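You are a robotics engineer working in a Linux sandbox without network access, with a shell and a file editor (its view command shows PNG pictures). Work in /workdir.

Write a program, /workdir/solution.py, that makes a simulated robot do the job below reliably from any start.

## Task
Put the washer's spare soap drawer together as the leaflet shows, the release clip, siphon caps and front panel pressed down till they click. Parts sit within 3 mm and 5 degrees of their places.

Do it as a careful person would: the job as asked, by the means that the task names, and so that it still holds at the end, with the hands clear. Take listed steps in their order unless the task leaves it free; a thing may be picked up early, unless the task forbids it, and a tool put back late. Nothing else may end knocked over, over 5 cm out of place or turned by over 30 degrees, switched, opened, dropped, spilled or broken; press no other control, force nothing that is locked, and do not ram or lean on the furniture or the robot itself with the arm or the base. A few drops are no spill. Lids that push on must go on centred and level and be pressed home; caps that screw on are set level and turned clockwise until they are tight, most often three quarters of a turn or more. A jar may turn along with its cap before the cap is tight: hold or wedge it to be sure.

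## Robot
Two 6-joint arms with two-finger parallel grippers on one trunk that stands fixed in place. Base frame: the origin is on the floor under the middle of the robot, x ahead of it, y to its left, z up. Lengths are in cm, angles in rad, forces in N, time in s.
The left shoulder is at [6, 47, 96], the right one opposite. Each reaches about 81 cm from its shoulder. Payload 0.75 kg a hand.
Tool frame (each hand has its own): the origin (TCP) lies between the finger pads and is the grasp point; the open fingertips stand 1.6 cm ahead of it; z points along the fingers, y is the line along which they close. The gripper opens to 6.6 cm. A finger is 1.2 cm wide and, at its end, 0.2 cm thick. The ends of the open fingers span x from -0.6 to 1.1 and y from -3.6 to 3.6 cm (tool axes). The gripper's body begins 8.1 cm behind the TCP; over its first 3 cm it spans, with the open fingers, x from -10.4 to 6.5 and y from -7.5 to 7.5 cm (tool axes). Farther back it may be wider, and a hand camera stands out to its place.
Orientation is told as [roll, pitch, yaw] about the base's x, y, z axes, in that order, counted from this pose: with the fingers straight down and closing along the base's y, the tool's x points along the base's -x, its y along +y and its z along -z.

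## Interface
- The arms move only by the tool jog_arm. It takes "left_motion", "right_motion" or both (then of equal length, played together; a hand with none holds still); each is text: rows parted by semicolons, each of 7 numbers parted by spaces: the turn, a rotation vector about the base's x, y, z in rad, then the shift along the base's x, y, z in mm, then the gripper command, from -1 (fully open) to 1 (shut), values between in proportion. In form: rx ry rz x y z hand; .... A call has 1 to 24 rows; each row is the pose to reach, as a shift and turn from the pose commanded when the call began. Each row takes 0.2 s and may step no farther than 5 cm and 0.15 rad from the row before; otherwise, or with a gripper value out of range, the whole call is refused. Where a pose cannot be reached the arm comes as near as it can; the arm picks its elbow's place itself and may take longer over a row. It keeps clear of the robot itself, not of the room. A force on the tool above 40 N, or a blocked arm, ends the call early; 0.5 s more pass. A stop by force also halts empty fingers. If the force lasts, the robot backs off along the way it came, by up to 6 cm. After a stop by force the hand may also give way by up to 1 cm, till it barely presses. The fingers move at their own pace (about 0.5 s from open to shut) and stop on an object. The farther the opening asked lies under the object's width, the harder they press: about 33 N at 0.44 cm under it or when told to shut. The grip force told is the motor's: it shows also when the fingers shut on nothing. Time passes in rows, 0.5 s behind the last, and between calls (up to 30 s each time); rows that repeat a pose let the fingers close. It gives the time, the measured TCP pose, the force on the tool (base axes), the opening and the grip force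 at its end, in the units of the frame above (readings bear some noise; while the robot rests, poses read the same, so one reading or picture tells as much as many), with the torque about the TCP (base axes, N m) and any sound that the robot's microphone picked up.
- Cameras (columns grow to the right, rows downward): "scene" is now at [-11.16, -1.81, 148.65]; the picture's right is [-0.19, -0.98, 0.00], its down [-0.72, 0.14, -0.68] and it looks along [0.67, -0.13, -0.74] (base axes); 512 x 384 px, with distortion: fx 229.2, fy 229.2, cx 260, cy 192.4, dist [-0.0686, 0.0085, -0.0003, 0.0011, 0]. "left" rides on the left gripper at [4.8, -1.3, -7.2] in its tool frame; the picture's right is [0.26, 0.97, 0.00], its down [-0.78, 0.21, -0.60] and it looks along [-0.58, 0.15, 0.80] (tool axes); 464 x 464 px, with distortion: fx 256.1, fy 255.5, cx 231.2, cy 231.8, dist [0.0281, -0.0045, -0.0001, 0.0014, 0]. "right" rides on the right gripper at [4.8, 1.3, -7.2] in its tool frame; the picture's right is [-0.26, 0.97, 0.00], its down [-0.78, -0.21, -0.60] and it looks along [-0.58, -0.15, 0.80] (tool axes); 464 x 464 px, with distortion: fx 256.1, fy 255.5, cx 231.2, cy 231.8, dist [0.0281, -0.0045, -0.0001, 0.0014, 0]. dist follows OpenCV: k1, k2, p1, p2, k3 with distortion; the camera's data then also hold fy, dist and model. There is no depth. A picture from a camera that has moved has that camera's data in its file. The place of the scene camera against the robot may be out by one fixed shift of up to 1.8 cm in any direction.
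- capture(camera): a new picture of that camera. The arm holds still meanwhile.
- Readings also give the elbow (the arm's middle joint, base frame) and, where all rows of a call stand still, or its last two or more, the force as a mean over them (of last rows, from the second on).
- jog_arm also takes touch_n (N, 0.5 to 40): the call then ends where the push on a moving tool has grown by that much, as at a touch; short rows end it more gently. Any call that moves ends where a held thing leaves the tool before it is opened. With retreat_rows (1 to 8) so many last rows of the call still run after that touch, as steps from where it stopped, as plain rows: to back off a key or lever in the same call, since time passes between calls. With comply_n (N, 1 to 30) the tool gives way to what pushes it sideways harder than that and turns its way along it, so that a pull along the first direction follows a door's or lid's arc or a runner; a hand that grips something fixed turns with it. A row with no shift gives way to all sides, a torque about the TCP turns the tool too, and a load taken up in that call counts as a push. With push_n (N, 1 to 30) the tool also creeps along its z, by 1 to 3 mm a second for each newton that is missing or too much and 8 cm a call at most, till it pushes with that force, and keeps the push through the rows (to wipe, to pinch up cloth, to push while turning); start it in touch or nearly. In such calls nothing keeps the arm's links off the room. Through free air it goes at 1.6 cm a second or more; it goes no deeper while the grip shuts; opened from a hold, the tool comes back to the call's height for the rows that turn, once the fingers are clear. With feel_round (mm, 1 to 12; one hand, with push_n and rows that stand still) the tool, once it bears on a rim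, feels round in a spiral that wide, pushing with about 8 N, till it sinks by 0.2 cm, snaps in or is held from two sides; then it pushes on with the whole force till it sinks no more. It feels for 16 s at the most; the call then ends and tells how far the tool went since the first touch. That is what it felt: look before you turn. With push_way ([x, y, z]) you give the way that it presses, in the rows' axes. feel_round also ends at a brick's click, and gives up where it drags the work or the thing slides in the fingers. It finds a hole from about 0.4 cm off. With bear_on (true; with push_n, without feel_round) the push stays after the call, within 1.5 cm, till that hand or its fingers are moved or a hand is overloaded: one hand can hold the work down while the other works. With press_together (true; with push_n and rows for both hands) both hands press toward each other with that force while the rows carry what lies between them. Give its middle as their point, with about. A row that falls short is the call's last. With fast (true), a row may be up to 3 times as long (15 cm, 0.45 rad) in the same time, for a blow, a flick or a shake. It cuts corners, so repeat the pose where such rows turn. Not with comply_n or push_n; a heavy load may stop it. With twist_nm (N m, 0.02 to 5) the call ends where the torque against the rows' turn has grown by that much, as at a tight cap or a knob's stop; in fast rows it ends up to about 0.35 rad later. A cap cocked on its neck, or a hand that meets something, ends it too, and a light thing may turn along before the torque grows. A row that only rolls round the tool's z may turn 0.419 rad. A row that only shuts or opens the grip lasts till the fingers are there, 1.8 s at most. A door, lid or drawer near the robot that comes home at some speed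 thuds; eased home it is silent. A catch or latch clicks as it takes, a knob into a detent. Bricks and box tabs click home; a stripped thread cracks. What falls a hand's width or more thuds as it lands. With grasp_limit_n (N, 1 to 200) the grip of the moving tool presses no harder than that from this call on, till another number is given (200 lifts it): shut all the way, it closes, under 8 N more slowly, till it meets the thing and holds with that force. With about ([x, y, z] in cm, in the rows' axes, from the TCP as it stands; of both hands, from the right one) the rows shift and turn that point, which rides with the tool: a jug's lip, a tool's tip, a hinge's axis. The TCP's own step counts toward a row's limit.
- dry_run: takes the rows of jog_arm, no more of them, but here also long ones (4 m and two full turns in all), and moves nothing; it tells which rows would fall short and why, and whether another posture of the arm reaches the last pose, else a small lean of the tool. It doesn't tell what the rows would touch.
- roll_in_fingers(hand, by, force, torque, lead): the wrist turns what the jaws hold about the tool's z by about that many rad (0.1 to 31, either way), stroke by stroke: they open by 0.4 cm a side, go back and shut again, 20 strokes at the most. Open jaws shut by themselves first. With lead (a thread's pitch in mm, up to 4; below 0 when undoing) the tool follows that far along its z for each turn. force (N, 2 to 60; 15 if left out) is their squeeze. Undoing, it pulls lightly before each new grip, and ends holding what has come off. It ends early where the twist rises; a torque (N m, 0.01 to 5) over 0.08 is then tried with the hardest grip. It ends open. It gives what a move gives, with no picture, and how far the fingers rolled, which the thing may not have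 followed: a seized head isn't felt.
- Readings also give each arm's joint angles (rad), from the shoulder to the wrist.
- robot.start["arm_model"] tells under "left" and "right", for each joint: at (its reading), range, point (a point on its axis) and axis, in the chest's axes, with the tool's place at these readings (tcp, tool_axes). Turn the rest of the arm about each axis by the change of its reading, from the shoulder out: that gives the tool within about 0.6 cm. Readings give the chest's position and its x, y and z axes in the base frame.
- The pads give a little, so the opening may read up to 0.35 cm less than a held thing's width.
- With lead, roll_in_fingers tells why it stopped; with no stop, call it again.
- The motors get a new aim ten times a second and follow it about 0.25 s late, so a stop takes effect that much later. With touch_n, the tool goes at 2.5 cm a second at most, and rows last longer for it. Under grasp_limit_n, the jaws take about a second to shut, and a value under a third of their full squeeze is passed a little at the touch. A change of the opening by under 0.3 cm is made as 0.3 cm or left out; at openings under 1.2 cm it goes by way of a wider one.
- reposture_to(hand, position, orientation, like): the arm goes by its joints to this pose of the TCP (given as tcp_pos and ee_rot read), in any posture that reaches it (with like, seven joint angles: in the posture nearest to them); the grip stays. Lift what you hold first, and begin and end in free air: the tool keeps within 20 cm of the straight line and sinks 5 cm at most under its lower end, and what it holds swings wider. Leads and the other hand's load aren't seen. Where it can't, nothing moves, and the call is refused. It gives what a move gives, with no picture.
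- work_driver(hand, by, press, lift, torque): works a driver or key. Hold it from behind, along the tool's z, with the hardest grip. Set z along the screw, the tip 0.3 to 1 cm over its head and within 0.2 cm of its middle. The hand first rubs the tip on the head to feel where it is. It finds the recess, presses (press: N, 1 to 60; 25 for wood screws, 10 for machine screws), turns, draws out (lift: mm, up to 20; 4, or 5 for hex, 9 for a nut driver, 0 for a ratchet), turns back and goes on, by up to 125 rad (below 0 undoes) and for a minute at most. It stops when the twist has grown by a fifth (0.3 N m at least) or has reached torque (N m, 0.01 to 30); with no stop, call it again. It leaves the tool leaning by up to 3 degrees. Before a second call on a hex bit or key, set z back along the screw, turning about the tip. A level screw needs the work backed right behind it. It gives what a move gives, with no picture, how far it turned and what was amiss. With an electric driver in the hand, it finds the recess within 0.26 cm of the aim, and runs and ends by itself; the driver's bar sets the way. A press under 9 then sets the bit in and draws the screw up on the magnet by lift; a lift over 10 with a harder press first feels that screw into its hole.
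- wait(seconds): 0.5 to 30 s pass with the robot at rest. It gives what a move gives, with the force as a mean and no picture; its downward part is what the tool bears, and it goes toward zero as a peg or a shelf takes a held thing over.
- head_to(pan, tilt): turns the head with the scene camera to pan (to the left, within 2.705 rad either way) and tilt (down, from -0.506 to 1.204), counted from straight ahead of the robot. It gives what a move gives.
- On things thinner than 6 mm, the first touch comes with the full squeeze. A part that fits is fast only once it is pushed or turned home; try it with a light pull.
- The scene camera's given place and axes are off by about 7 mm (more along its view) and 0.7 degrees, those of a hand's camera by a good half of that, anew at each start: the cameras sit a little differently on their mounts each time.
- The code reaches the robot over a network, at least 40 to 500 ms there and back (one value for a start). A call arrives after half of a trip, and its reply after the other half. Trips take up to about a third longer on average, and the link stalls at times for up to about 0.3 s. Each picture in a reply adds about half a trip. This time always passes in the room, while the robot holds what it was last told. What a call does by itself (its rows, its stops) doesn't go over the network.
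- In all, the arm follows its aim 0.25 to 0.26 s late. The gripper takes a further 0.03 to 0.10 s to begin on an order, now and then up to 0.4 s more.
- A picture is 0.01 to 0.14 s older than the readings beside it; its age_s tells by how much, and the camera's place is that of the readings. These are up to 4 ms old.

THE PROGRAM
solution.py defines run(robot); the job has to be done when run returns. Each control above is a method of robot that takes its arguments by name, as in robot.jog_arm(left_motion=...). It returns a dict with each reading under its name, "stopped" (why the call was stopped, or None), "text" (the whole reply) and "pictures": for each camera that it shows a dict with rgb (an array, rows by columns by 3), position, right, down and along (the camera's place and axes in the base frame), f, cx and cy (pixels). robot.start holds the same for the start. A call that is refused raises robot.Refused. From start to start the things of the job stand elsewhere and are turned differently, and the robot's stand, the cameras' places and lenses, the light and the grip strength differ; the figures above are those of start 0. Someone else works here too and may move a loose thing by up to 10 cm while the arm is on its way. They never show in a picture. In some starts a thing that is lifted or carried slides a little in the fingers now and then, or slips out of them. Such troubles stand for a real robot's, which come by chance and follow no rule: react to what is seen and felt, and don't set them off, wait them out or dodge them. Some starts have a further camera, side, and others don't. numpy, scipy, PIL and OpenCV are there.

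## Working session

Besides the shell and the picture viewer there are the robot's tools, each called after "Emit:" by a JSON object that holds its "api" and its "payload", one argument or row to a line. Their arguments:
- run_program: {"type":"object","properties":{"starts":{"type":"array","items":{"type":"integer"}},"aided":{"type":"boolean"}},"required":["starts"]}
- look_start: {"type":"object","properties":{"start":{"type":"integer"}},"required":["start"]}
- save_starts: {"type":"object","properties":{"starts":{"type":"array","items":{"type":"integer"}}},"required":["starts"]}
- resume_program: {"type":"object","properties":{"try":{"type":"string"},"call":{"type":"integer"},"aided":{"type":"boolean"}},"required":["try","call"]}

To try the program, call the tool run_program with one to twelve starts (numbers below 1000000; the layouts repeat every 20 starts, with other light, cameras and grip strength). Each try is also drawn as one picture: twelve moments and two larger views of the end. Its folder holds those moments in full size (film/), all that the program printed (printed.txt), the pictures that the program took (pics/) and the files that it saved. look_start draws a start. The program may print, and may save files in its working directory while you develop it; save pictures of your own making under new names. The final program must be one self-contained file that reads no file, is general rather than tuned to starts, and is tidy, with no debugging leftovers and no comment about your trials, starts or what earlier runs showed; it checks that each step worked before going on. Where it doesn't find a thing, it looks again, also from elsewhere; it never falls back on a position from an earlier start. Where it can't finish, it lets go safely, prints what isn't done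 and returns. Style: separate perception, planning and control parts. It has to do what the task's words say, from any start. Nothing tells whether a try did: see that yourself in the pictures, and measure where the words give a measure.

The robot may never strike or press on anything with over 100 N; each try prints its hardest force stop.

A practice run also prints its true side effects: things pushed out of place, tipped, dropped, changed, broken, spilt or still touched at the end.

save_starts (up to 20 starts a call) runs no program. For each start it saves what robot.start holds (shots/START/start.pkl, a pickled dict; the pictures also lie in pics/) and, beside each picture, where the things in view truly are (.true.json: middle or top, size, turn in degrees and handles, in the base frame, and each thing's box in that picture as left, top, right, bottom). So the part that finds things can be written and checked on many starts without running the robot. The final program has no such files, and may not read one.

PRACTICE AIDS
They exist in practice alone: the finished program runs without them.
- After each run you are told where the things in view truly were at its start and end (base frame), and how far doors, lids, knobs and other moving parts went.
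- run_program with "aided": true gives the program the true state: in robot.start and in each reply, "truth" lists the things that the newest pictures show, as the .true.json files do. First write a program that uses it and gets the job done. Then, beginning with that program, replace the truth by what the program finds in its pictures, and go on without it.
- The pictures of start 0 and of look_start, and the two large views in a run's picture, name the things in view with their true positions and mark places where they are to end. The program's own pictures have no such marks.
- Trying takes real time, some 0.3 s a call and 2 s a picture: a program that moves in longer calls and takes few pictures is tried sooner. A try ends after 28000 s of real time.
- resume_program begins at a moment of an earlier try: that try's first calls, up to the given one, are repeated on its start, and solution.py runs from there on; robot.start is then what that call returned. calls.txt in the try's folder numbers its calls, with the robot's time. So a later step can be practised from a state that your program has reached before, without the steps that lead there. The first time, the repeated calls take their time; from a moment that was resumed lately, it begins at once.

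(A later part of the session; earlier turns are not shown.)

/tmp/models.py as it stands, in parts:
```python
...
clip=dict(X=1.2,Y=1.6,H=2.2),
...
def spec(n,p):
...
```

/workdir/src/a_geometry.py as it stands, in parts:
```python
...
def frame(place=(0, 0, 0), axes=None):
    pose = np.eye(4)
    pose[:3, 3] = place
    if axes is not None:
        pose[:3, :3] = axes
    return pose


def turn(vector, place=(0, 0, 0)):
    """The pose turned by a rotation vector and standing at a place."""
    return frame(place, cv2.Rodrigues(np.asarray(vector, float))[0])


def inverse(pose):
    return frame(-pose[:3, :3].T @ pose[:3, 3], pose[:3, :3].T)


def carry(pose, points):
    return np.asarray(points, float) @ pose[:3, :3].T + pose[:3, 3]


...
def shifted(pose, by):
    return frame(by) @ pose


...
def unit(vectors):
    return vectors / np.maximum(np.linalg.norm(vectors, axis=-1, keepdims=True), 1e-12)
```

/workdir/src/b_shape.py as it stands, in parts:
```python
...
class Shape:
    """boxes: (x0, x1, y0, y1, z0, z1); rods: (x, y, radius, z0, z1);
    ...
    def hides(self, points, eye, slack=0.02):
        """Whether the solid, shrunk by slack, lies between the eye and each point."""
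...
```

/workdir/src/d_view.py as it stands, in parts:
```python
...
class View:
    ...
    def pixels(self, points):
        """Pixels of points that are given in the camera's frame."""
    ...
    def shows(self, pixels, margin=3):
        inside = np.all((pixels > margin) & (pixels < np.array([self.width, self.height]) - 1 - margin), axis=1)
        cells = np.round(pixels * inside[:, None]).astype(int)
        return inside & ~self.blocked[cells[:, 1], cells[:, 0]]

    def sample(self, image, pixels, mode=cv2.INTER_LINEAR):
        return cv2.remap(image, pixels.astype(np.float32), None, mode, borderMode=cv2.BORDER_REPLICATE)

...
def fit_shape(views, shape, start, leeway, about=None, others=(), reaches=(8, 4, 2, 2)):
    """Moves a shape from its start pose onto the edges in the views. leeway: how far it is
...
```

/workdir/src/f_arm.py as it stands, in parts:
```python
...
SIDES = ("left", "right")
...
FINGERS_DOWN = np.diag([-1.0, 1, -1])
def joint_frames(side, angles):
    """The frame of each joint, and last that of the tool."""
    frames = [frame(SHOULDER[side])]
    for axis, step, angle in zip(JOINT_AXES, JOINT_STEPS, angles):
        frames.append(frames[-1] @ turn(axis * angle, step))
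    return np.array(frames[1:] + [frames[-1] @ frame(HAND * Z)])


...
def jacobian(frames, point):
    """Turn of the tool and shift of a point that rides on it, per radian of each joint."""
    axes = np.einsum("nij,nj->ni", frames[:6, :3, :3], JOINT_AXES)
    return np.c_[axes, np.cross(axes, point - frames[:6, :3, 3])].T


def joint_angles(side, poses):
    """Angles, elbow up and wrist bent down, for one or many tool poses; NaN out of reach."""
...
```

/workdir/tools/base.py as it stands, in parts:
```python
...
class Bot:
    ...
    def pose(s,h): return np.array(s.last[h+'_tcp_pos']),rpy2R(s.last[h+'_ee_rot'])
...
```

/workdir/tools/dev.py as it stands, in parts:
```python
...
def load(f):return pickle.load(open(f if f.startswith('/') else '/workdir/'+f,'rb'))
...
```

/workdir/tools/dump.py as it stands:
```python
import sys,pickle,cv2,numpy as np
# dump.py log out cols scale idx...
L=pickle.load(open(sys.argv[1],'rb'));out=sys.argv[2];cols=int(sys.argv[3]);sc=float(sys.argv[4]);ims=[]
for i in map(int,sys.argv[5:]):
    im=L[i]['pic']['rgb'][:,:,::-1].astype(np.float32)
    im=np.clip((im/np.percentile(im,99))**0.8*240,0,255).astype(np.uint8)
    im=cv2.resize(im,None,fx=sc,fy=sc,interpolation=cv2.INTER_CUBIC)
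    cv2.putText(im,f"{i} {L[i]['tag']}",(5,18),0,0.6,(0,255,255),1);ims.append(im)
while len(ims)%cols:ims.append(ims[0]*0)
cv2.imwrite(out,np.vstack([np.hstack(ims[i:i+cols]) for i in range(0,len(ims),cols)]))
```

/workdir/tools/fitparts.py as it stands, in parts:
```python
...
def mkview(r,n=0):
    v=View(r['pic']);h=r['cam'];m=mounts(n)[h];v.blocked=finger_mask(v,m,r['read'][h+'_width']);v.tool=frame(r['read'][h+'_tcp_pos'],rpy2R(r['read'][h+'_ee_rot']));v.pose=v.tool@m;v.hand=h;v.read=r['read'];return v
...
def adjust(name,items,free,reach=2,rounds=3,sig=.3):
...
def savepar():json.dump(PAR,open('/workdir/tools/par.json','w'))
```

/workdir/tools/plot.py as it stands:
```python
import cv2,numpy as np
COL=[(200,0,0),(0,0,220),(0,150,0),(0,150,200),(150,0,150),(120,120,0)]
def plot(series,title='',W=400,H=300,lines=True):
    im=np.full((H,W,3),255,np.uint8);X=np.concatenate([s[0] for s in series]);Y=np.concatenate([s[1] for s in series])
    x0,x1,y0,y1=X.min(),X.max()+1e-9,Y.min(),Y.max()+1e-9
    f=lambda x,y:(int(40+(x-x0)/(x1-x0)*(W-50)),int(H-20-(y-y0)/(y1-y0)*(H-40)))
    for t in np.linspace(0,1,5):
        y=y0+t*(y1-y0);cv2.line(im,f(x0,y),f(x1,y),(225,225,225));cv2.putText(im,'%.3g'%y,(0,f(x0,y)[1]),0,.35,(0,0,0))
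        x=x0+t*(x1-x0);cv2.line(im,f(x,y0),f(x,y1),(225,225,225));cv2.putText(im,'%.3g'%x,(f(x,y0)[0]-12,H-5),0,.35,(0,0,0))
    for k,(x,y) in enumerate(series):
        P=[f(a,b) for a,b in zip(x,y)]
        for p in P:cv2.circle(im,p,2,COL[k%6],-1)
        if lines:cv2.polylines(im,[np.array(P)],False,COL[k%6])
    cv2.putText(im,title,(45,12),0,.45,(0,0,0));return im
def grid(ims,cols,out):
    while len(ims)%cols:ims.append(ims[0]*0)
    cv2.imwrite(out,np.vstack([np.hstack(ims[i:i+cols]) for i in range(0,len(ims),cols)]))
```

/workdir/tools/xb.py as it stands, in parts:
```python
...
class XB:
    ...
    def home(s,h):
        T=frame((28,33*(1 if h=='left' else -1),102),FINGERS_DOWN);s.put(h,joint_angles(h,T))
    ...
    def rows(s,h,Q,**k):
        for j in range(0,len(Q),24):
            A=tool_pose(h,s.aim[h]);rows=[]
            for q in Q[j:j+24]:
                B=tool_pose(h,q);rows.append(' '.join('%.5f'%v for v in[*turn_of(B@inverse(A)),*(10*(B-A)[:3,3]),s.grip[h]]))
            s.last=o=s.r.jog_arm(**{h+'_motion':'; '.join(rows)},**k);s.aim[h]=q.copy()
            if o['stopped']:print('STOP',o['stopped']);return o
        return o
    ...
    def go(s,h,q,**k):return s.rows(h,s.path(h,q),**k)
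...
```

View /workdir/v/a.png

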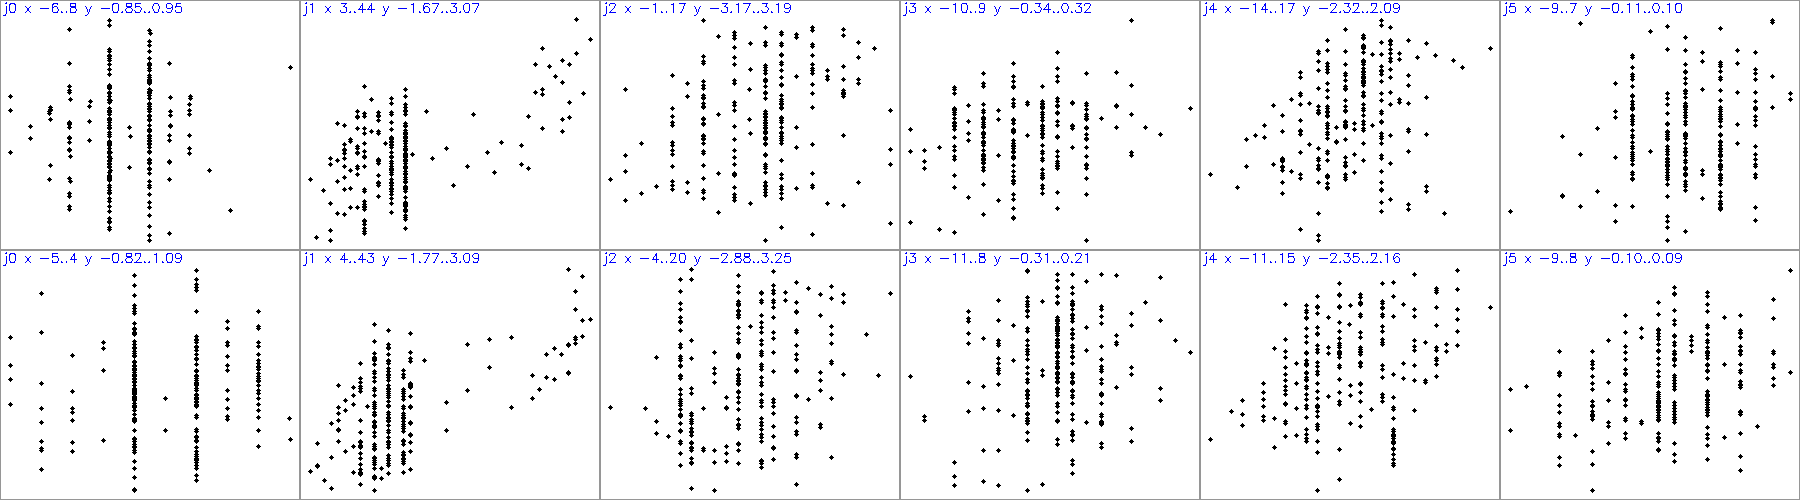

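```bash
cd /workdir && cat > tools/x3.py <<'E'
def run(robot):
    b=XB(robot);data=[]
    for h in SIDES:b.home(h)
    h='right';b.grip[h]=1
    for tilt,az in((0,.8),(.7,.8),(.6,0.)):
        T=frame((38,-12,75.8))@turn(Z*az)@turn(-Y*tilt)@frame(axes=FINGERS_DOWN)
        b.go(h,joint_angles(h,shifted(T,Z*12)));b.go(h,joint_angles(h,shifted(T,Z*2)))
        def at(d):
            q=joint_angles(h,shifted(T,d));o=b.rows(h,[(q+b.aim[h])/2,q,q,q,q])
            data.append((tilt,az,np.array(d),q,b.q(h),o.get(h+'_mean force',o[h+'_ft_force']),o[h+'_ft_torque'],o['stopped']));return o
        for z in np.arange(1.5,-9,-.5):
            o=at((0,0,z))
            if o['stopped'] or o[h+'_ft_force'][2]>30:break
        if not o['stopped']:
            for d in((.5,0),(1,0),(0,0),(-1,0),(0,0),(0,1),(0,0),(0,-1),(0,0)):at((*d,z+.5))
        for z in np.arange(z+1,2,1):at((0,0,z))
        b.go(h,joint_angles(h,shifted(T,Z*12)))
    pickle.dump(data,open('press.pkl','wb'))
E
cat src/a_geometry.py src/f_arm.py tools/xb.py tools/x3.py > solution.py
```

```text
(no output)
```

Emit:
{"api": "run_program", "payload": {
  "starts": [3],
  "aided": true
}}

```text
start 3: the program ran to its end; ended at 115 s after 55 calls; force stops 3, the hardest at 46 N; side effects: none; picture: runs/011_start3/film.png
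truly, at the start (base frame, cm): soap drawer body middle [49.1, 7.1, 76.4], turned -87.0 degrees; softener insert middle [42.0, 25.6, 75.9], turned 54.0 degrees; bleach insert middle [31.1, 18.1, 75.9], turned -136.0 degrees; liquid detergent gate middle [58.6, 27.3, 76.8], turned 79.0 degrees; siphon cap middle [53.4, -4.7, 76.4], turned 18.0 degrees; siphon cap middle [46.4, -16.9, 76.4], turned -20.0 degrees; release clip middle [62.2, -16.2, 75.1], turned -43.0 degrees; drawer front panel middle [31.9, 1.9, 77.6], turned -113.0 degrees; almond nougat box middle [35.0, 35.0, 75.3], turned -88.0 degrees; saffron tin middle [49.5, 35.5, 75.2], turned -95.0 degrees; olive soap box middle [34.0, 43.8, 75.7], turned -88.0 degrees; sewing kit tin middle [48.0, 44.0, 75.2], turned -92.0 degrees; soap drawer leaflet middle [77.5, 5.7, 87.3], turned -90.0 degrees
truly, at the end (base frame, cm): soap drawer body middle [49.1, 7.1, 76.4], turned -87.0 degrees; softener insert middle [42.0, 25.6, 75.9], turned 54.0 degrees; bleach insert middle [31.1, 18.1, 75.9], turned -136.0 degrees; liquid detergent gate middle [58.6, 27.3, 76.8], turned 79.0 degrees; siphon cap middle [53.4, -4.7, 76.4], turned 18.0 degrees; siphon cap middle [46.4, -16.9, 76.4], turned -20.0 degrees; release clip middle [62.2, -16.2, 75.1], turned -43.0 degrees; drawer front panel middle [31.9, 1.9, 77.6], turned -113.0 degrees; almond nougat box middle [35.0, 35.0, 75.3], turned -88.0 degrees; olive soap box middle [34.0, 43.8, 75.7], turned -88.0 degrees; saffron tin middle [49.5, 35.5, 75.2], turned -95.0 degrees; sewing kit tin middle [48.0, 44.0, 75.2], turned -92.0 degrees; brown parcel carton right bottom flap middle [32.0, 59.0, 74.5], turned to -0.0 degrees (shut 90.0, open 0.0); brown parcel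 carton right wall middle [41.0, 59.0, 74.5], turned to 2.0 degrees (shut 90.0, open 0.0); brown parcel carton back bottom flap middle [31.6, 62.5, 75.2], turned to 0.0 degrees (shut 90.0, open 0.0); brown parcel carton back wall middle [41.0, 62.5, 75.2], turned to 178.0 degrees (shut 90.0, open 0.0)
truly, parts that move: brown parcel carton right bottom flap turns from 90 (shut) to 0 (open) degrees: -0 at the start, -0 to -0 on the way, -0 at the end; brown parcel carton right wall turns from 90 (shut) to 0 (open) degrees: 2 at the start, 2 to 2 on the way, 2 at the end; brown parcel carton back bottom flap turns from 90 (shut) to 0 (open) degrees: 0 at the start, 0 to 0 on the way, 0 at the end; brown parcel carton back wall turns from 90 (shut) to 0 (open) degrees: 178 at the start, 178 to 178 on the way, 178 at the end
STOP stopped in row 4 (right hand): the force on the tool passed its limit at 40 N (the readings are from after the stop); the commanded pose is now the measured one
STOP stopped in row 3 (right hand): the force on the tool passed its limit at 46 N (the readings are from after the stop); the commanded pose is now the measured one
STOP stopped in row 3 (right hand): the force on the tool passed its limit at 42 N (the readings are from after the stop); the commanded pose is now the measured one
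```

```bash
cd /workdir && cat > /tmp/t.py <<'E'
exec(open('/workdir/tools/dev.py').read())
np.set_printoptions(precision=1)
D=load('runs/011_start3/press.pkl');h='right'
for tilt,az,d,a,q,F,M,st in D:
    Fr=joint_frames(h,q);J=jacobian(Fr,carry(Fr[-1],(0,0,1.7)));J[3:]/=100
    print(tilt,d,'tip',carry(Fr[-1],(0,0,1.7)),'dq',np.round((q-a)*1e3).astype(int),'F',np.array(F),'tau',J[3:].T@F,st or '')
E
python3 /tmp/t.py
```

```text
0 [0.  0.  1.5] tip [ 37.7 -12.1  75.4] dq [ 5  2  4 -3  2  9] F [0.9 1.  3.1] tau [-0.  -1.7 -1.3 -0.  -0.3 -0. ] 
0 [0. 0. 1.] tip [ 37.7 -12.1  74.8] dq [ 5  5  5 -3  2  9] F [-0.4 -0.1  3. ] tau [ 0.1 -1.3 -0.5  0.   0.1  0. ] 
0 [0.  0.  0.5] tip [ 37.7 -12.1  74.4] dq [ 5  3  3 -3  5 10] F [-1.3 -0.7  3.1] tau [ 0.2 -1.2 -0.2  0.1  0.3 -0. ] 
0 [0. 0. 0.] tip [ 37.6 -12.1  74.1] dq [ 5 -1  4 -3  9 10] F [-2.5 -2.4  8.8] tau [ 0.1 -3.4 -0.6  0.   0.8  0. ] 
0 [ 0.   0.  -0.5] tip [ 37.6 -12.1  74.1] dq [  5 -12   5  -3  18  10] F [-6.1 -6.3 18.4] tau [ 0.1 -6.7 -0.6  0.   1.9 -0. ] 
0 [ 0.  0. -1.] tip [ 37.7 -12.1  74.1] dq [  5 -22   5  -3  29  10] F [-10.2 -10.8  27.5] tau [ 0.1 -9.7 -0.3  0.   3.3 -0. ] 
0 [ 0.   0.  -1.5] tip [ 37.6 -12.1  74.1] dq [  6 -34   6  -2  40   4] F [-13.6 -14.   35.9] tau [  0.3 -12.6  -0.3   0.1   4.3  -0. ] stopped in row 4 (right hand): the force on the tool passed its limit at 40 N (the readings are from after the stop); the commanded pose is now the measured one
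0 [ 0.   0.  -0.5] tip [ 37.4 -12.4  74.1] dq [  6 -13   6  -4  36   5] F [ 3.   3.4 -5.2] tau [ 0.   1.4 -0.7  0.  -1.  -0. ] 
0 [0.  0.  0.5] tip [ 37.3 -12.5  75. ] dq [ 5 -9  3 -4 41  4] F [ 1.2  1.3 -5.9] tau [-0.   2.4  0.6 -0.  -0.4  0. ] 
0 [0.  0.  1.5] tip [ 37.3 -12.5  76. ] dq [  5 -10   3  -4  42   4] F [ 0.4  0.5 -5.8] tau [ 0.   2.6  1.1  0.  -0.2 -0. ] 
0.7 [0.  0.  1.5] tip [ 38.7 -11.   78.1] dq [  7 -59   2  71 -53 -65] F [0.9 1.3 3.4] tau [ 0.1 -1.9 -1.7 -0.   0.7  0. ] 
0.7 [0. 0. 1.] tip [ 38.7 -11.   77.6] dq [  7 -61   5  71 -52 -63] F [0.4 1.1 3.3] tau [ 0.2 -1.8 -1.4 -0.   0.6  0. ] 
0.7 [0.  0.  0.5] tip [ 38.6 -11.   77.1] dq [  7 -62   8  53 -50 -47] F [0.5 0.9 3.6] tau [ 0.1 -1.9 -1.5 -0.   0.7  0. ] 
0.7 [0. 0. 0.] tip [ 38.5 -11.1  76.5] dq [  7 -62  11  48 -51 -42] F [-0.2  0.   3.8] tau [ 0.1 -1.8 -1.1 -0.   0.5 -0. ] 
0.7 [ 0.   0.  -0.5] tip [ 38.5 -11.2  75.9] dq [  6 -61  15  36 -48 -31] F [-0.8 -0.4  3.9] tau [ 0.2 -1.7 -0.7 -0.   0.4 -0. ] 
0.7 [ 0.  0. -1.] tip [ 38.5 -11.3  75.3] dq [  4 -62  19  26 -48 -23] F [-2.6 -2.3  4. ] tau [ 0.2 -1.2  0.4 -0.  -0.   0. ] 
0.7 [ 0.   0.  -1.5] tip [ 38.4 -11.3  75. ] dq [  5 -67  21  33 -48 -28] F [-5.1 -5.2  8.9] tau [ 0.1 -2.8  0.7 -0.   0.  -0. ] 
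0.7 [ 0.  0. -2.] tip [ 38.5 -11.2  75. ] dq [  5 -80  25  31 -53 -26] F [-14.  -15.9  26.5] tau [-0.2 -8.4  1.9  0.   0.2 -0. ] 
0.7 [ 0.   0.  -2.5] tip [ 38.5 -11.2  75. ] dq [  4 -96  30  22 -61 -18] F [-2.2 -2.4  3.8] tau [ 0.  -1.2  0.4  0.  -0.   0. ] stopped in row 3 (right hand): the force on the tool passed its limit at 46 N (the readings are from after the stop); the commanded pose is now the measured one
0.7 [ 0.   0.  -1.5] tip [ 38.4 -11.3  75.3] dq [  3 -80  23  19 -63 -16] F [ 3.   3.3 -7.7] tau [ 0.   2.8  0.2 -0.  -0.3  0. ] 
0.7 [ 0.   0.  -0.5] tip [ 38.5 -11.2  76.3] dq [  3 -76  16  33 -66 -29] F [ 3.9  4.  -7.1] tau [-0.1  2.3 -0.4  0.  -0.1 -0. ] 
0.7 [0.  0.  0.5] tip [ 38.5 -11.2  77.5] dq [  4 -79  13  66 -69 -57] F [ 4.4  4.6 -6.8] tau [-0.1  2.1 -0.7 -0.   0.1 -0. ] 
0.7 [0.  0.  1.5] tip [ 38.6 -11.3  78.4] dq [  4 -77  11  92 -68 -85] F [ 4.3  4.5 -7. ] tau [-0.1  2.3 -0.5 -0.   0.  -0. ] 
0.6 [0.  0.  1.5] tip [ 39.  -11.8  79.5] dq [ 11 -81  -1  67  60 -86] F [0.2 0.9 3.3] tau [ 0.2 -1.7 -1.2 -0.3 -0.1 -0. ] 
0.6 [0. 0. 1.] tip [ 39.  -11.8  78.9] dq [ 10 -80   1  66  58 -84] F [0.  0.7 3.3] tau [ 0.2 -1.6 -1.1 -0.3 -0.  -0. ] 
0.6 [0.  0.  0.5] tip [ 39.  -11.9  78.4] dq [ 10 -81   2  68  59 -84] F [0.4 0.7 3.2] tau [ 0.1 -1.7 -1.2 -0.3 -0.   0. ] 
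0.6 [0. 0. 0.] tip [ 39.  -11.9  77.8] dq [ 10 -81   6  67  56 -82] F [0.6 0.6 3.3] tau [ 0.  -1.7 -1.2 -0.3  0.  -0. ] 
0.6 [ 0.   0.  -0.5] tip [ 38.9 -11.9  77.4] dq [ 11 -84  10  68  55 -83] F [0.2 0.5 3.1] tau [ 0.1 -1.6 -1.  -0.3  0.  -0. ] 
0.6 [ 0.  0. -1.] tip [ 38.9 -11.9  76.8] dq [ 11 -83  11  70  54 -85] F [-0.3  0.1  3.3] tau [ 0.1 -1.5 -0.8 -0.2  0.1 -0. ] 
0.6 [ 0.   0.  -1.5] tip [ 38.9 -12.   76.3] dq [ 11 -84  13  73  55 -88] F [-1.3 -1.4  3.2] tau [-0.  -1.1 -0.  -0.   0.4 -0. ] 
0.6 [ 0.  0. -2.] tip [ 38.9 -12.   75.9] dq [ 11 -89  18  72  52 -86] F [-0.7 -0.8  3.7] tau [-0.  -1.5 -0.5 -0.2  0.3 -0. ] 
0.6 [ 0.   0.  -2.5] tip [ 38.8 -12.1  75.2] dq [ 11 -86  21  70  50 -84] F [-1.7 -2.3  3.4] tau [-0.2 -1.   0.4  0.   0.5  0. ] 
0.6 [ 0.  0. -3.] tip [ 38.8 -12.2  74.7] dq [ 11 -85  23  73  50 -85] F [-2.5 -3.7  3.6] tau [-0.4 -0.7  1.   0.2  0.8 -0. ] 
0.6 [ 0.   0.  -3.5] tip [ 38.8 -12.1  74.6] dq [ 12 -98  29  77  52 -93] F [-7.8 -8.6 13.4] tau [-0.1 -3.8  1.5  0.3  1.9 -0. ] 
0.6 [ 0.  0. -4.] tip [ 38.8 -12.1  74.6] dq [  16 -108   30   81   64  -99] F [-14.6 -15.8  26.5] tau [-0.1 -7.9  2.4  0.4  3.5 -0. ] 
0.6 [ 0.   0.  -4.5] tip [ 38.8 -12.1  74.6] dq [  20 -120   34   89   75 -109] F [-1.9  1.1  3.6] tau [ 1.  -1.7 -0.9 -0.1 -0.1 -0. ] stopped in row 3 (right hand): the force on the tool passed its limit at 42 N (the readings are from after the stop); the commanded pose is now the measured one
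0.6 [ 0.   0.  -3.5] tip [ 38.7 -12.2  74.9] dq [  18 -103   28   85   68 -104] F [ 3.5  5.8 -7. ] tau [ 0.7  1.8 -1.2 -0.2 -1.3  0. ] 
0.6 [ 0.   0.  -2.5] tip [ 38.7 -12.1  76. ] dq [  18 -102   23   83   70 -104] F [ 3.8  6.5 -6.7] tau [ 0.8  1.6 -1.5 -0.2 -1.4 -0. ] 
0.6 [ 0.   0.  -1.5] tip [ 38.7 -12.1  76.9] dq [  17  -98   16   85   74 -106] F [ 3.8  6.1 -6.3] tau [ 0.7  1.5 -1.4 -0.2 -1.3 -0. ] 
0.6 [ 0.   0.  -0.5] tip [ 38.7 -12.2  77.9] dq [  18  -97   12   81   80 -102] F [ 3.7  6.1 -6.4] tau [ 0.7  1.7 -1.2 -0.1 -1.3 -0. ] 
0.6 [0.  0.  0.5] tip [ 38.7 -12.2  78.8] dq [  18  -93    9   77   82 -100] F [ 3.1  5.1 -6.3] tau [ 0.6  1.9 -0.8 -0.  -1.2  0. ] 
0.6 [0.  0.  1.5] tip [ 38.7 -12.3  79.7] dq [  17  -89    5   77   87 -101] F [ 2.1  2.7 -5.8] tau [ 0.2  2.1  0.2  0.1 -0.7 -0. ] 
```

```bash
cd /workdir
cat > /tmp/z.py <<'E'
exec(open('/workdir/tools/fitparts.py').read())
C=load('/tmp/cal.pkl');V=[]
for n in C:
    L=load(f'runs/008_start{n}/log.pkl')
    for r,c in zip(L,C[n]):
        if c[5]>.64:v=mkview(r,n);V.append([v,c[3]])
V+= [[v,T] for v,T,*_ in load('/tmp/bodyitems.pkl')] if 0 else []
pickle.dump([(v.hand,T) for v,T in V],open('/tmp/x.pkl','wb'))
def zoom(P,k=6,size=3.2,elmax=1.2):
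    c=[]
    for v,T in V:
        Q=carry(inverse(v.pose)@T,[P]);px=v.pixels(Q);e=(inverse(T)@v.pose)[:3,3]-P
        if v.shows(px,25)[0] and v.shows(px+[[20,0],[-20,0],[0,20],[0,-20]]).all() and np.arcsin(unit(e)[2])<elmax:c.append((Q[0,2],v,T,px[0]))
    c.sort(key=lambda x:x[0]);ims=[]
    for d,v,T,px in c[:k]:
        s=size*256/d;up=v.pixels(carry(inverse(v.pose)@T,[P+Z*.1]))[0]-px;a=np.degrees(np.arctan2(up[0],-up[1]))
        M=cv2.getRotationMatrix2D(tuple(px),a,300/s);M[:,2]+=150-px
        im=cv2.warpAffine(v.rgb[:,:,::-1],M,(300,300),flags=cv2.INTER_CUBIC);lo,hi=np.percentile(im,(1,99));ims.append(np.clip((im-lo)/(hi-lo)*255,0,255).astype(np.uint8))
    return np.hstack(ims)
if __name__=='__main__':cv2.imwrite('v/a.png',np.vstack([zoom(np.array(p),size=4.5) for p in((1.3,6.4,3),(-8,3.5,3),(-1.4,3.5,3),(5.5,-10,4.3),(-5.5,-10,4.3))]))
E
python3 /tmp/z.py
```

```text
(no output)
```

View /workdir/v/a.png

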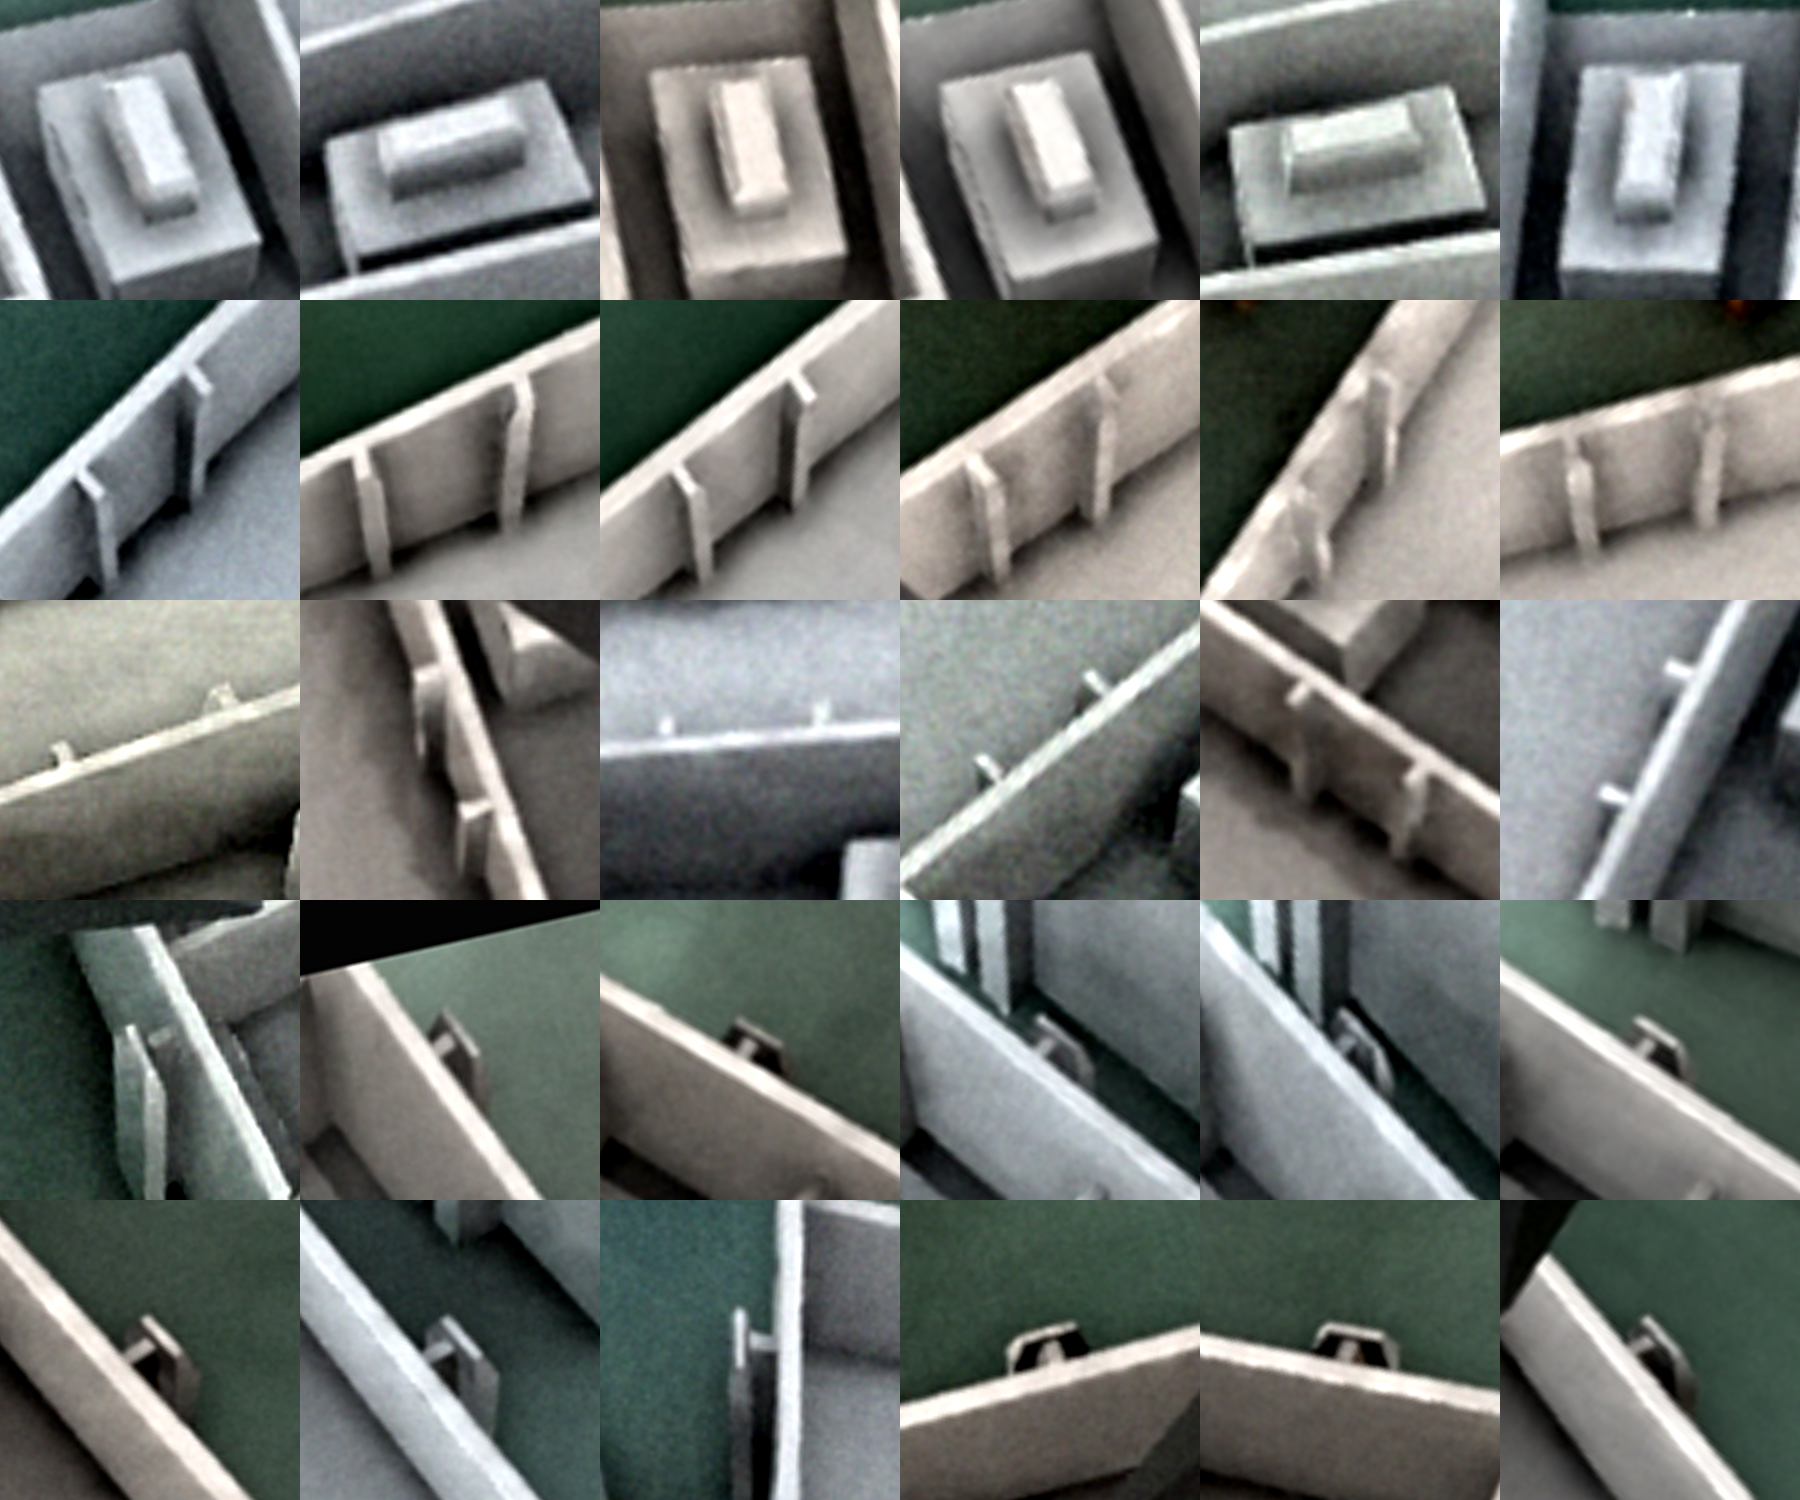

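```bash
cd /workdir && cat > /tmp/z2.py <<'E'
__name__='x';exec(open('/tmp/z.py').read())
PAR['body'].update(H=4.8,h=3.6,fl=.4,hc=3.6,ph=2.6,sh=3.3,r0=2.4,r1=2.65,r2=4.4,r3=4.65,rh=3.5,lip=1.2,lh=1.0,tz=4.2,yr=10.4)
V.sort(key=lambda x:np.linalg.norm((inverse(x[1])@x[0].pose)[:3,3]))
free=[k for k in PAR['body'] if k not in('X','tz0','px','fl')];PAR['body']['px']=1.3
adjust('body',V[:44],free,rounds=3);savepar()
E
time python3 /tmp/z2.py; python3 tools/dump.py runs/005_start0/log.pkl v/a.png 4 1.0 6 7 8 9 10 12 16 17 19 21 24 26
```

```text
body median 0.117 yf=-9.575(6) yfi=-9.272(6) H=4.746(1) h=3.533(1) yr=10.383(6) w1=-8.196(0) w2a=-1.199(0) w2b=-0.898(0) w3a=3.503(0) w3b=3.805(0) w4=8.216(0) cb0=-0.157(6) cb1=0.141(6) cg0=-2.554(6) cg1=-2.253(6) hc=3.571(1) py=6.409(6) pw=1.189(0) pl=1.587(0) ph=2.557(1) sw=0.388(0) sl=0.917(1) sh=3.341(1) r0=2.523(9) r1=2.576(9) r2=4.258(6) r3=4.586(6) rw=0.403(0) rh=3.605(2) lip=1.205(1) lipy=10.091(6) tx=5.507(1) tw=0.626(1) ty=-10.279(6) tyi=-9.977(6) tz=4.057(2) nw=0.114(2) nz=3.969(4) bx=1.296(1) by=-2.364(6) gx=5.997(1) gy=-4.766(6) dr=0.475(0) la=-8.390(6) lb=-7.938(6) lc=-1.176(6) ld=-0.748(6) le=-3.587(6) lf=-3.146(6) lh=0.941(1) mx=-4.730(0) my0=-5.600(30) my1=-4.000(30) m1=0.172(0) m2=0.515(0)
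real	0m18.137s
user	0m18.943s
sys	0m1.487s
```

View /workdir/v/a.png

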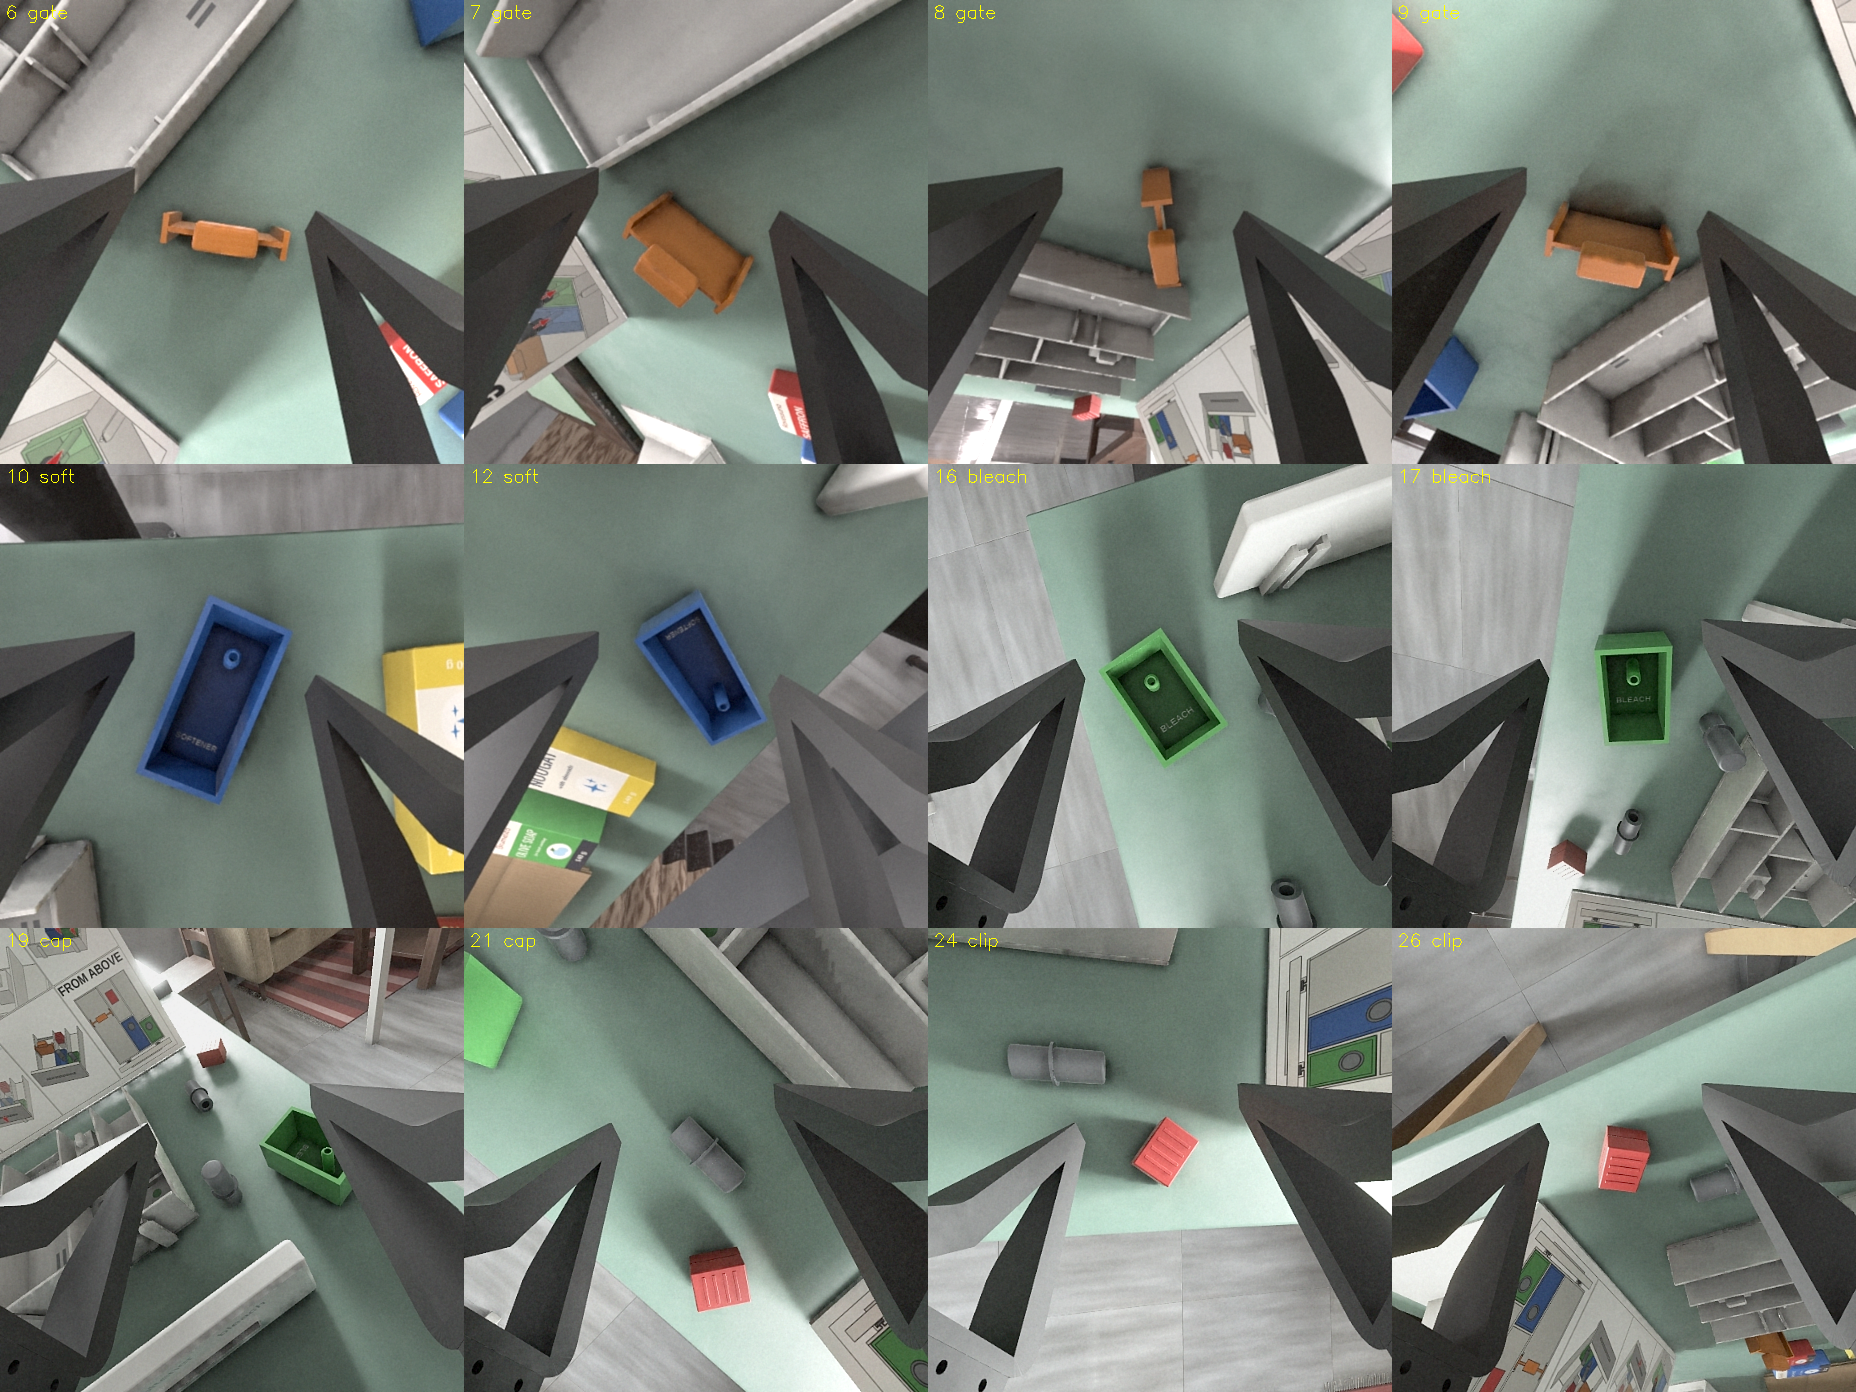

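```bash
cd /workdir && cat > /tmp/z3.py <<'E'
__name__='x';exec(open('/tmp/z.py').read())
sh=Shape(**spec('body',PAR['body']))
for it in V:it[1]=fit_shape([it[0]],sh,it[1],[.1]*3+[2.]*3,reaches=(2,2)).pose@frame((0,.065,0))
def ortho(c,u,w,minang,size=4,px=440,maxang=2):
    g=(np.arange(px)+.5)/px*size-size/2;P=(np.array(c)+g[None,:,None]*u-g[:,None,None]*w).reshape(-1,3);n=np.cross(u,w);acc=0;W=1e-9
    for v,T in V:
        e=(inverse(T)@v.pose)[:3,3]-c
        if not minang<unit(e)@n<maxang or sh.hides(np.array([c+.15*n]),e+c)[0]:continue
        q=v.pixels(carry(inverse(v.pose)@T,P));ok=v.shows(q).reshape(px,px);im=v.sample(v.rgb.mean(2),q.reshape(px,px,2),cv2.INTER_CUBIC)
        if ok.mean()<.9:continue
        k=ok/np.linalg.norm(e)**4;acc=acc+im/im[ok].mean()*k;W=W+k
    im=acc/W+np.zeros((px,px));lo,hi=np.percentile(im,(.5,99.8));im=cv2.cvtColor(np.clip((im-lo)/(hi-lo+1e-9)*255,0,255).astype(np.uint8),cv2.COLOR_GRAY2BGR)
    for t in np.arange(-2,2.1,.5):
        k=int((t/size+.5)*px);cv2.line(im,(k,px//2-5),(k,px//2+5),(0,0,255));cv2.line(im,(px//2-5,k),(px//2+5,k),(0,0,255))
    cv2.putText(im,str(c),(3,14),0,.5,(0,255,255));return im
A=np.array
ims=[ortho(A((-8,3.5,3.5)),Y,-X,.85),ortho(A((-1.4,3.5,3.5)),Y,-X,.85),ortho(A((-7.8,3.5,2.5)),Y,Z,.4),ortho(A((-1.6,3.5,2.5)),-Y,Z,.4),
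ortho(A((1.3,6.35,3.35)),X,Y,.85),ortho(A((5.5,-10.35,3.5)),X,Z,.3),ortho(A((-5.5,-10.35,3.5)),X,Z,.3),ortho(A((5.5,-10,4)),X,Y,.9)]
cv2.imwrite('v/a.png',np.vstack([np.hstack(ims[:4]),np.hstack(ims[4:])]))
E
time python3 /tmp/z3.py
```

```text
real	0m10.929s
user	0m15.596s
sys	0m1.771s
```

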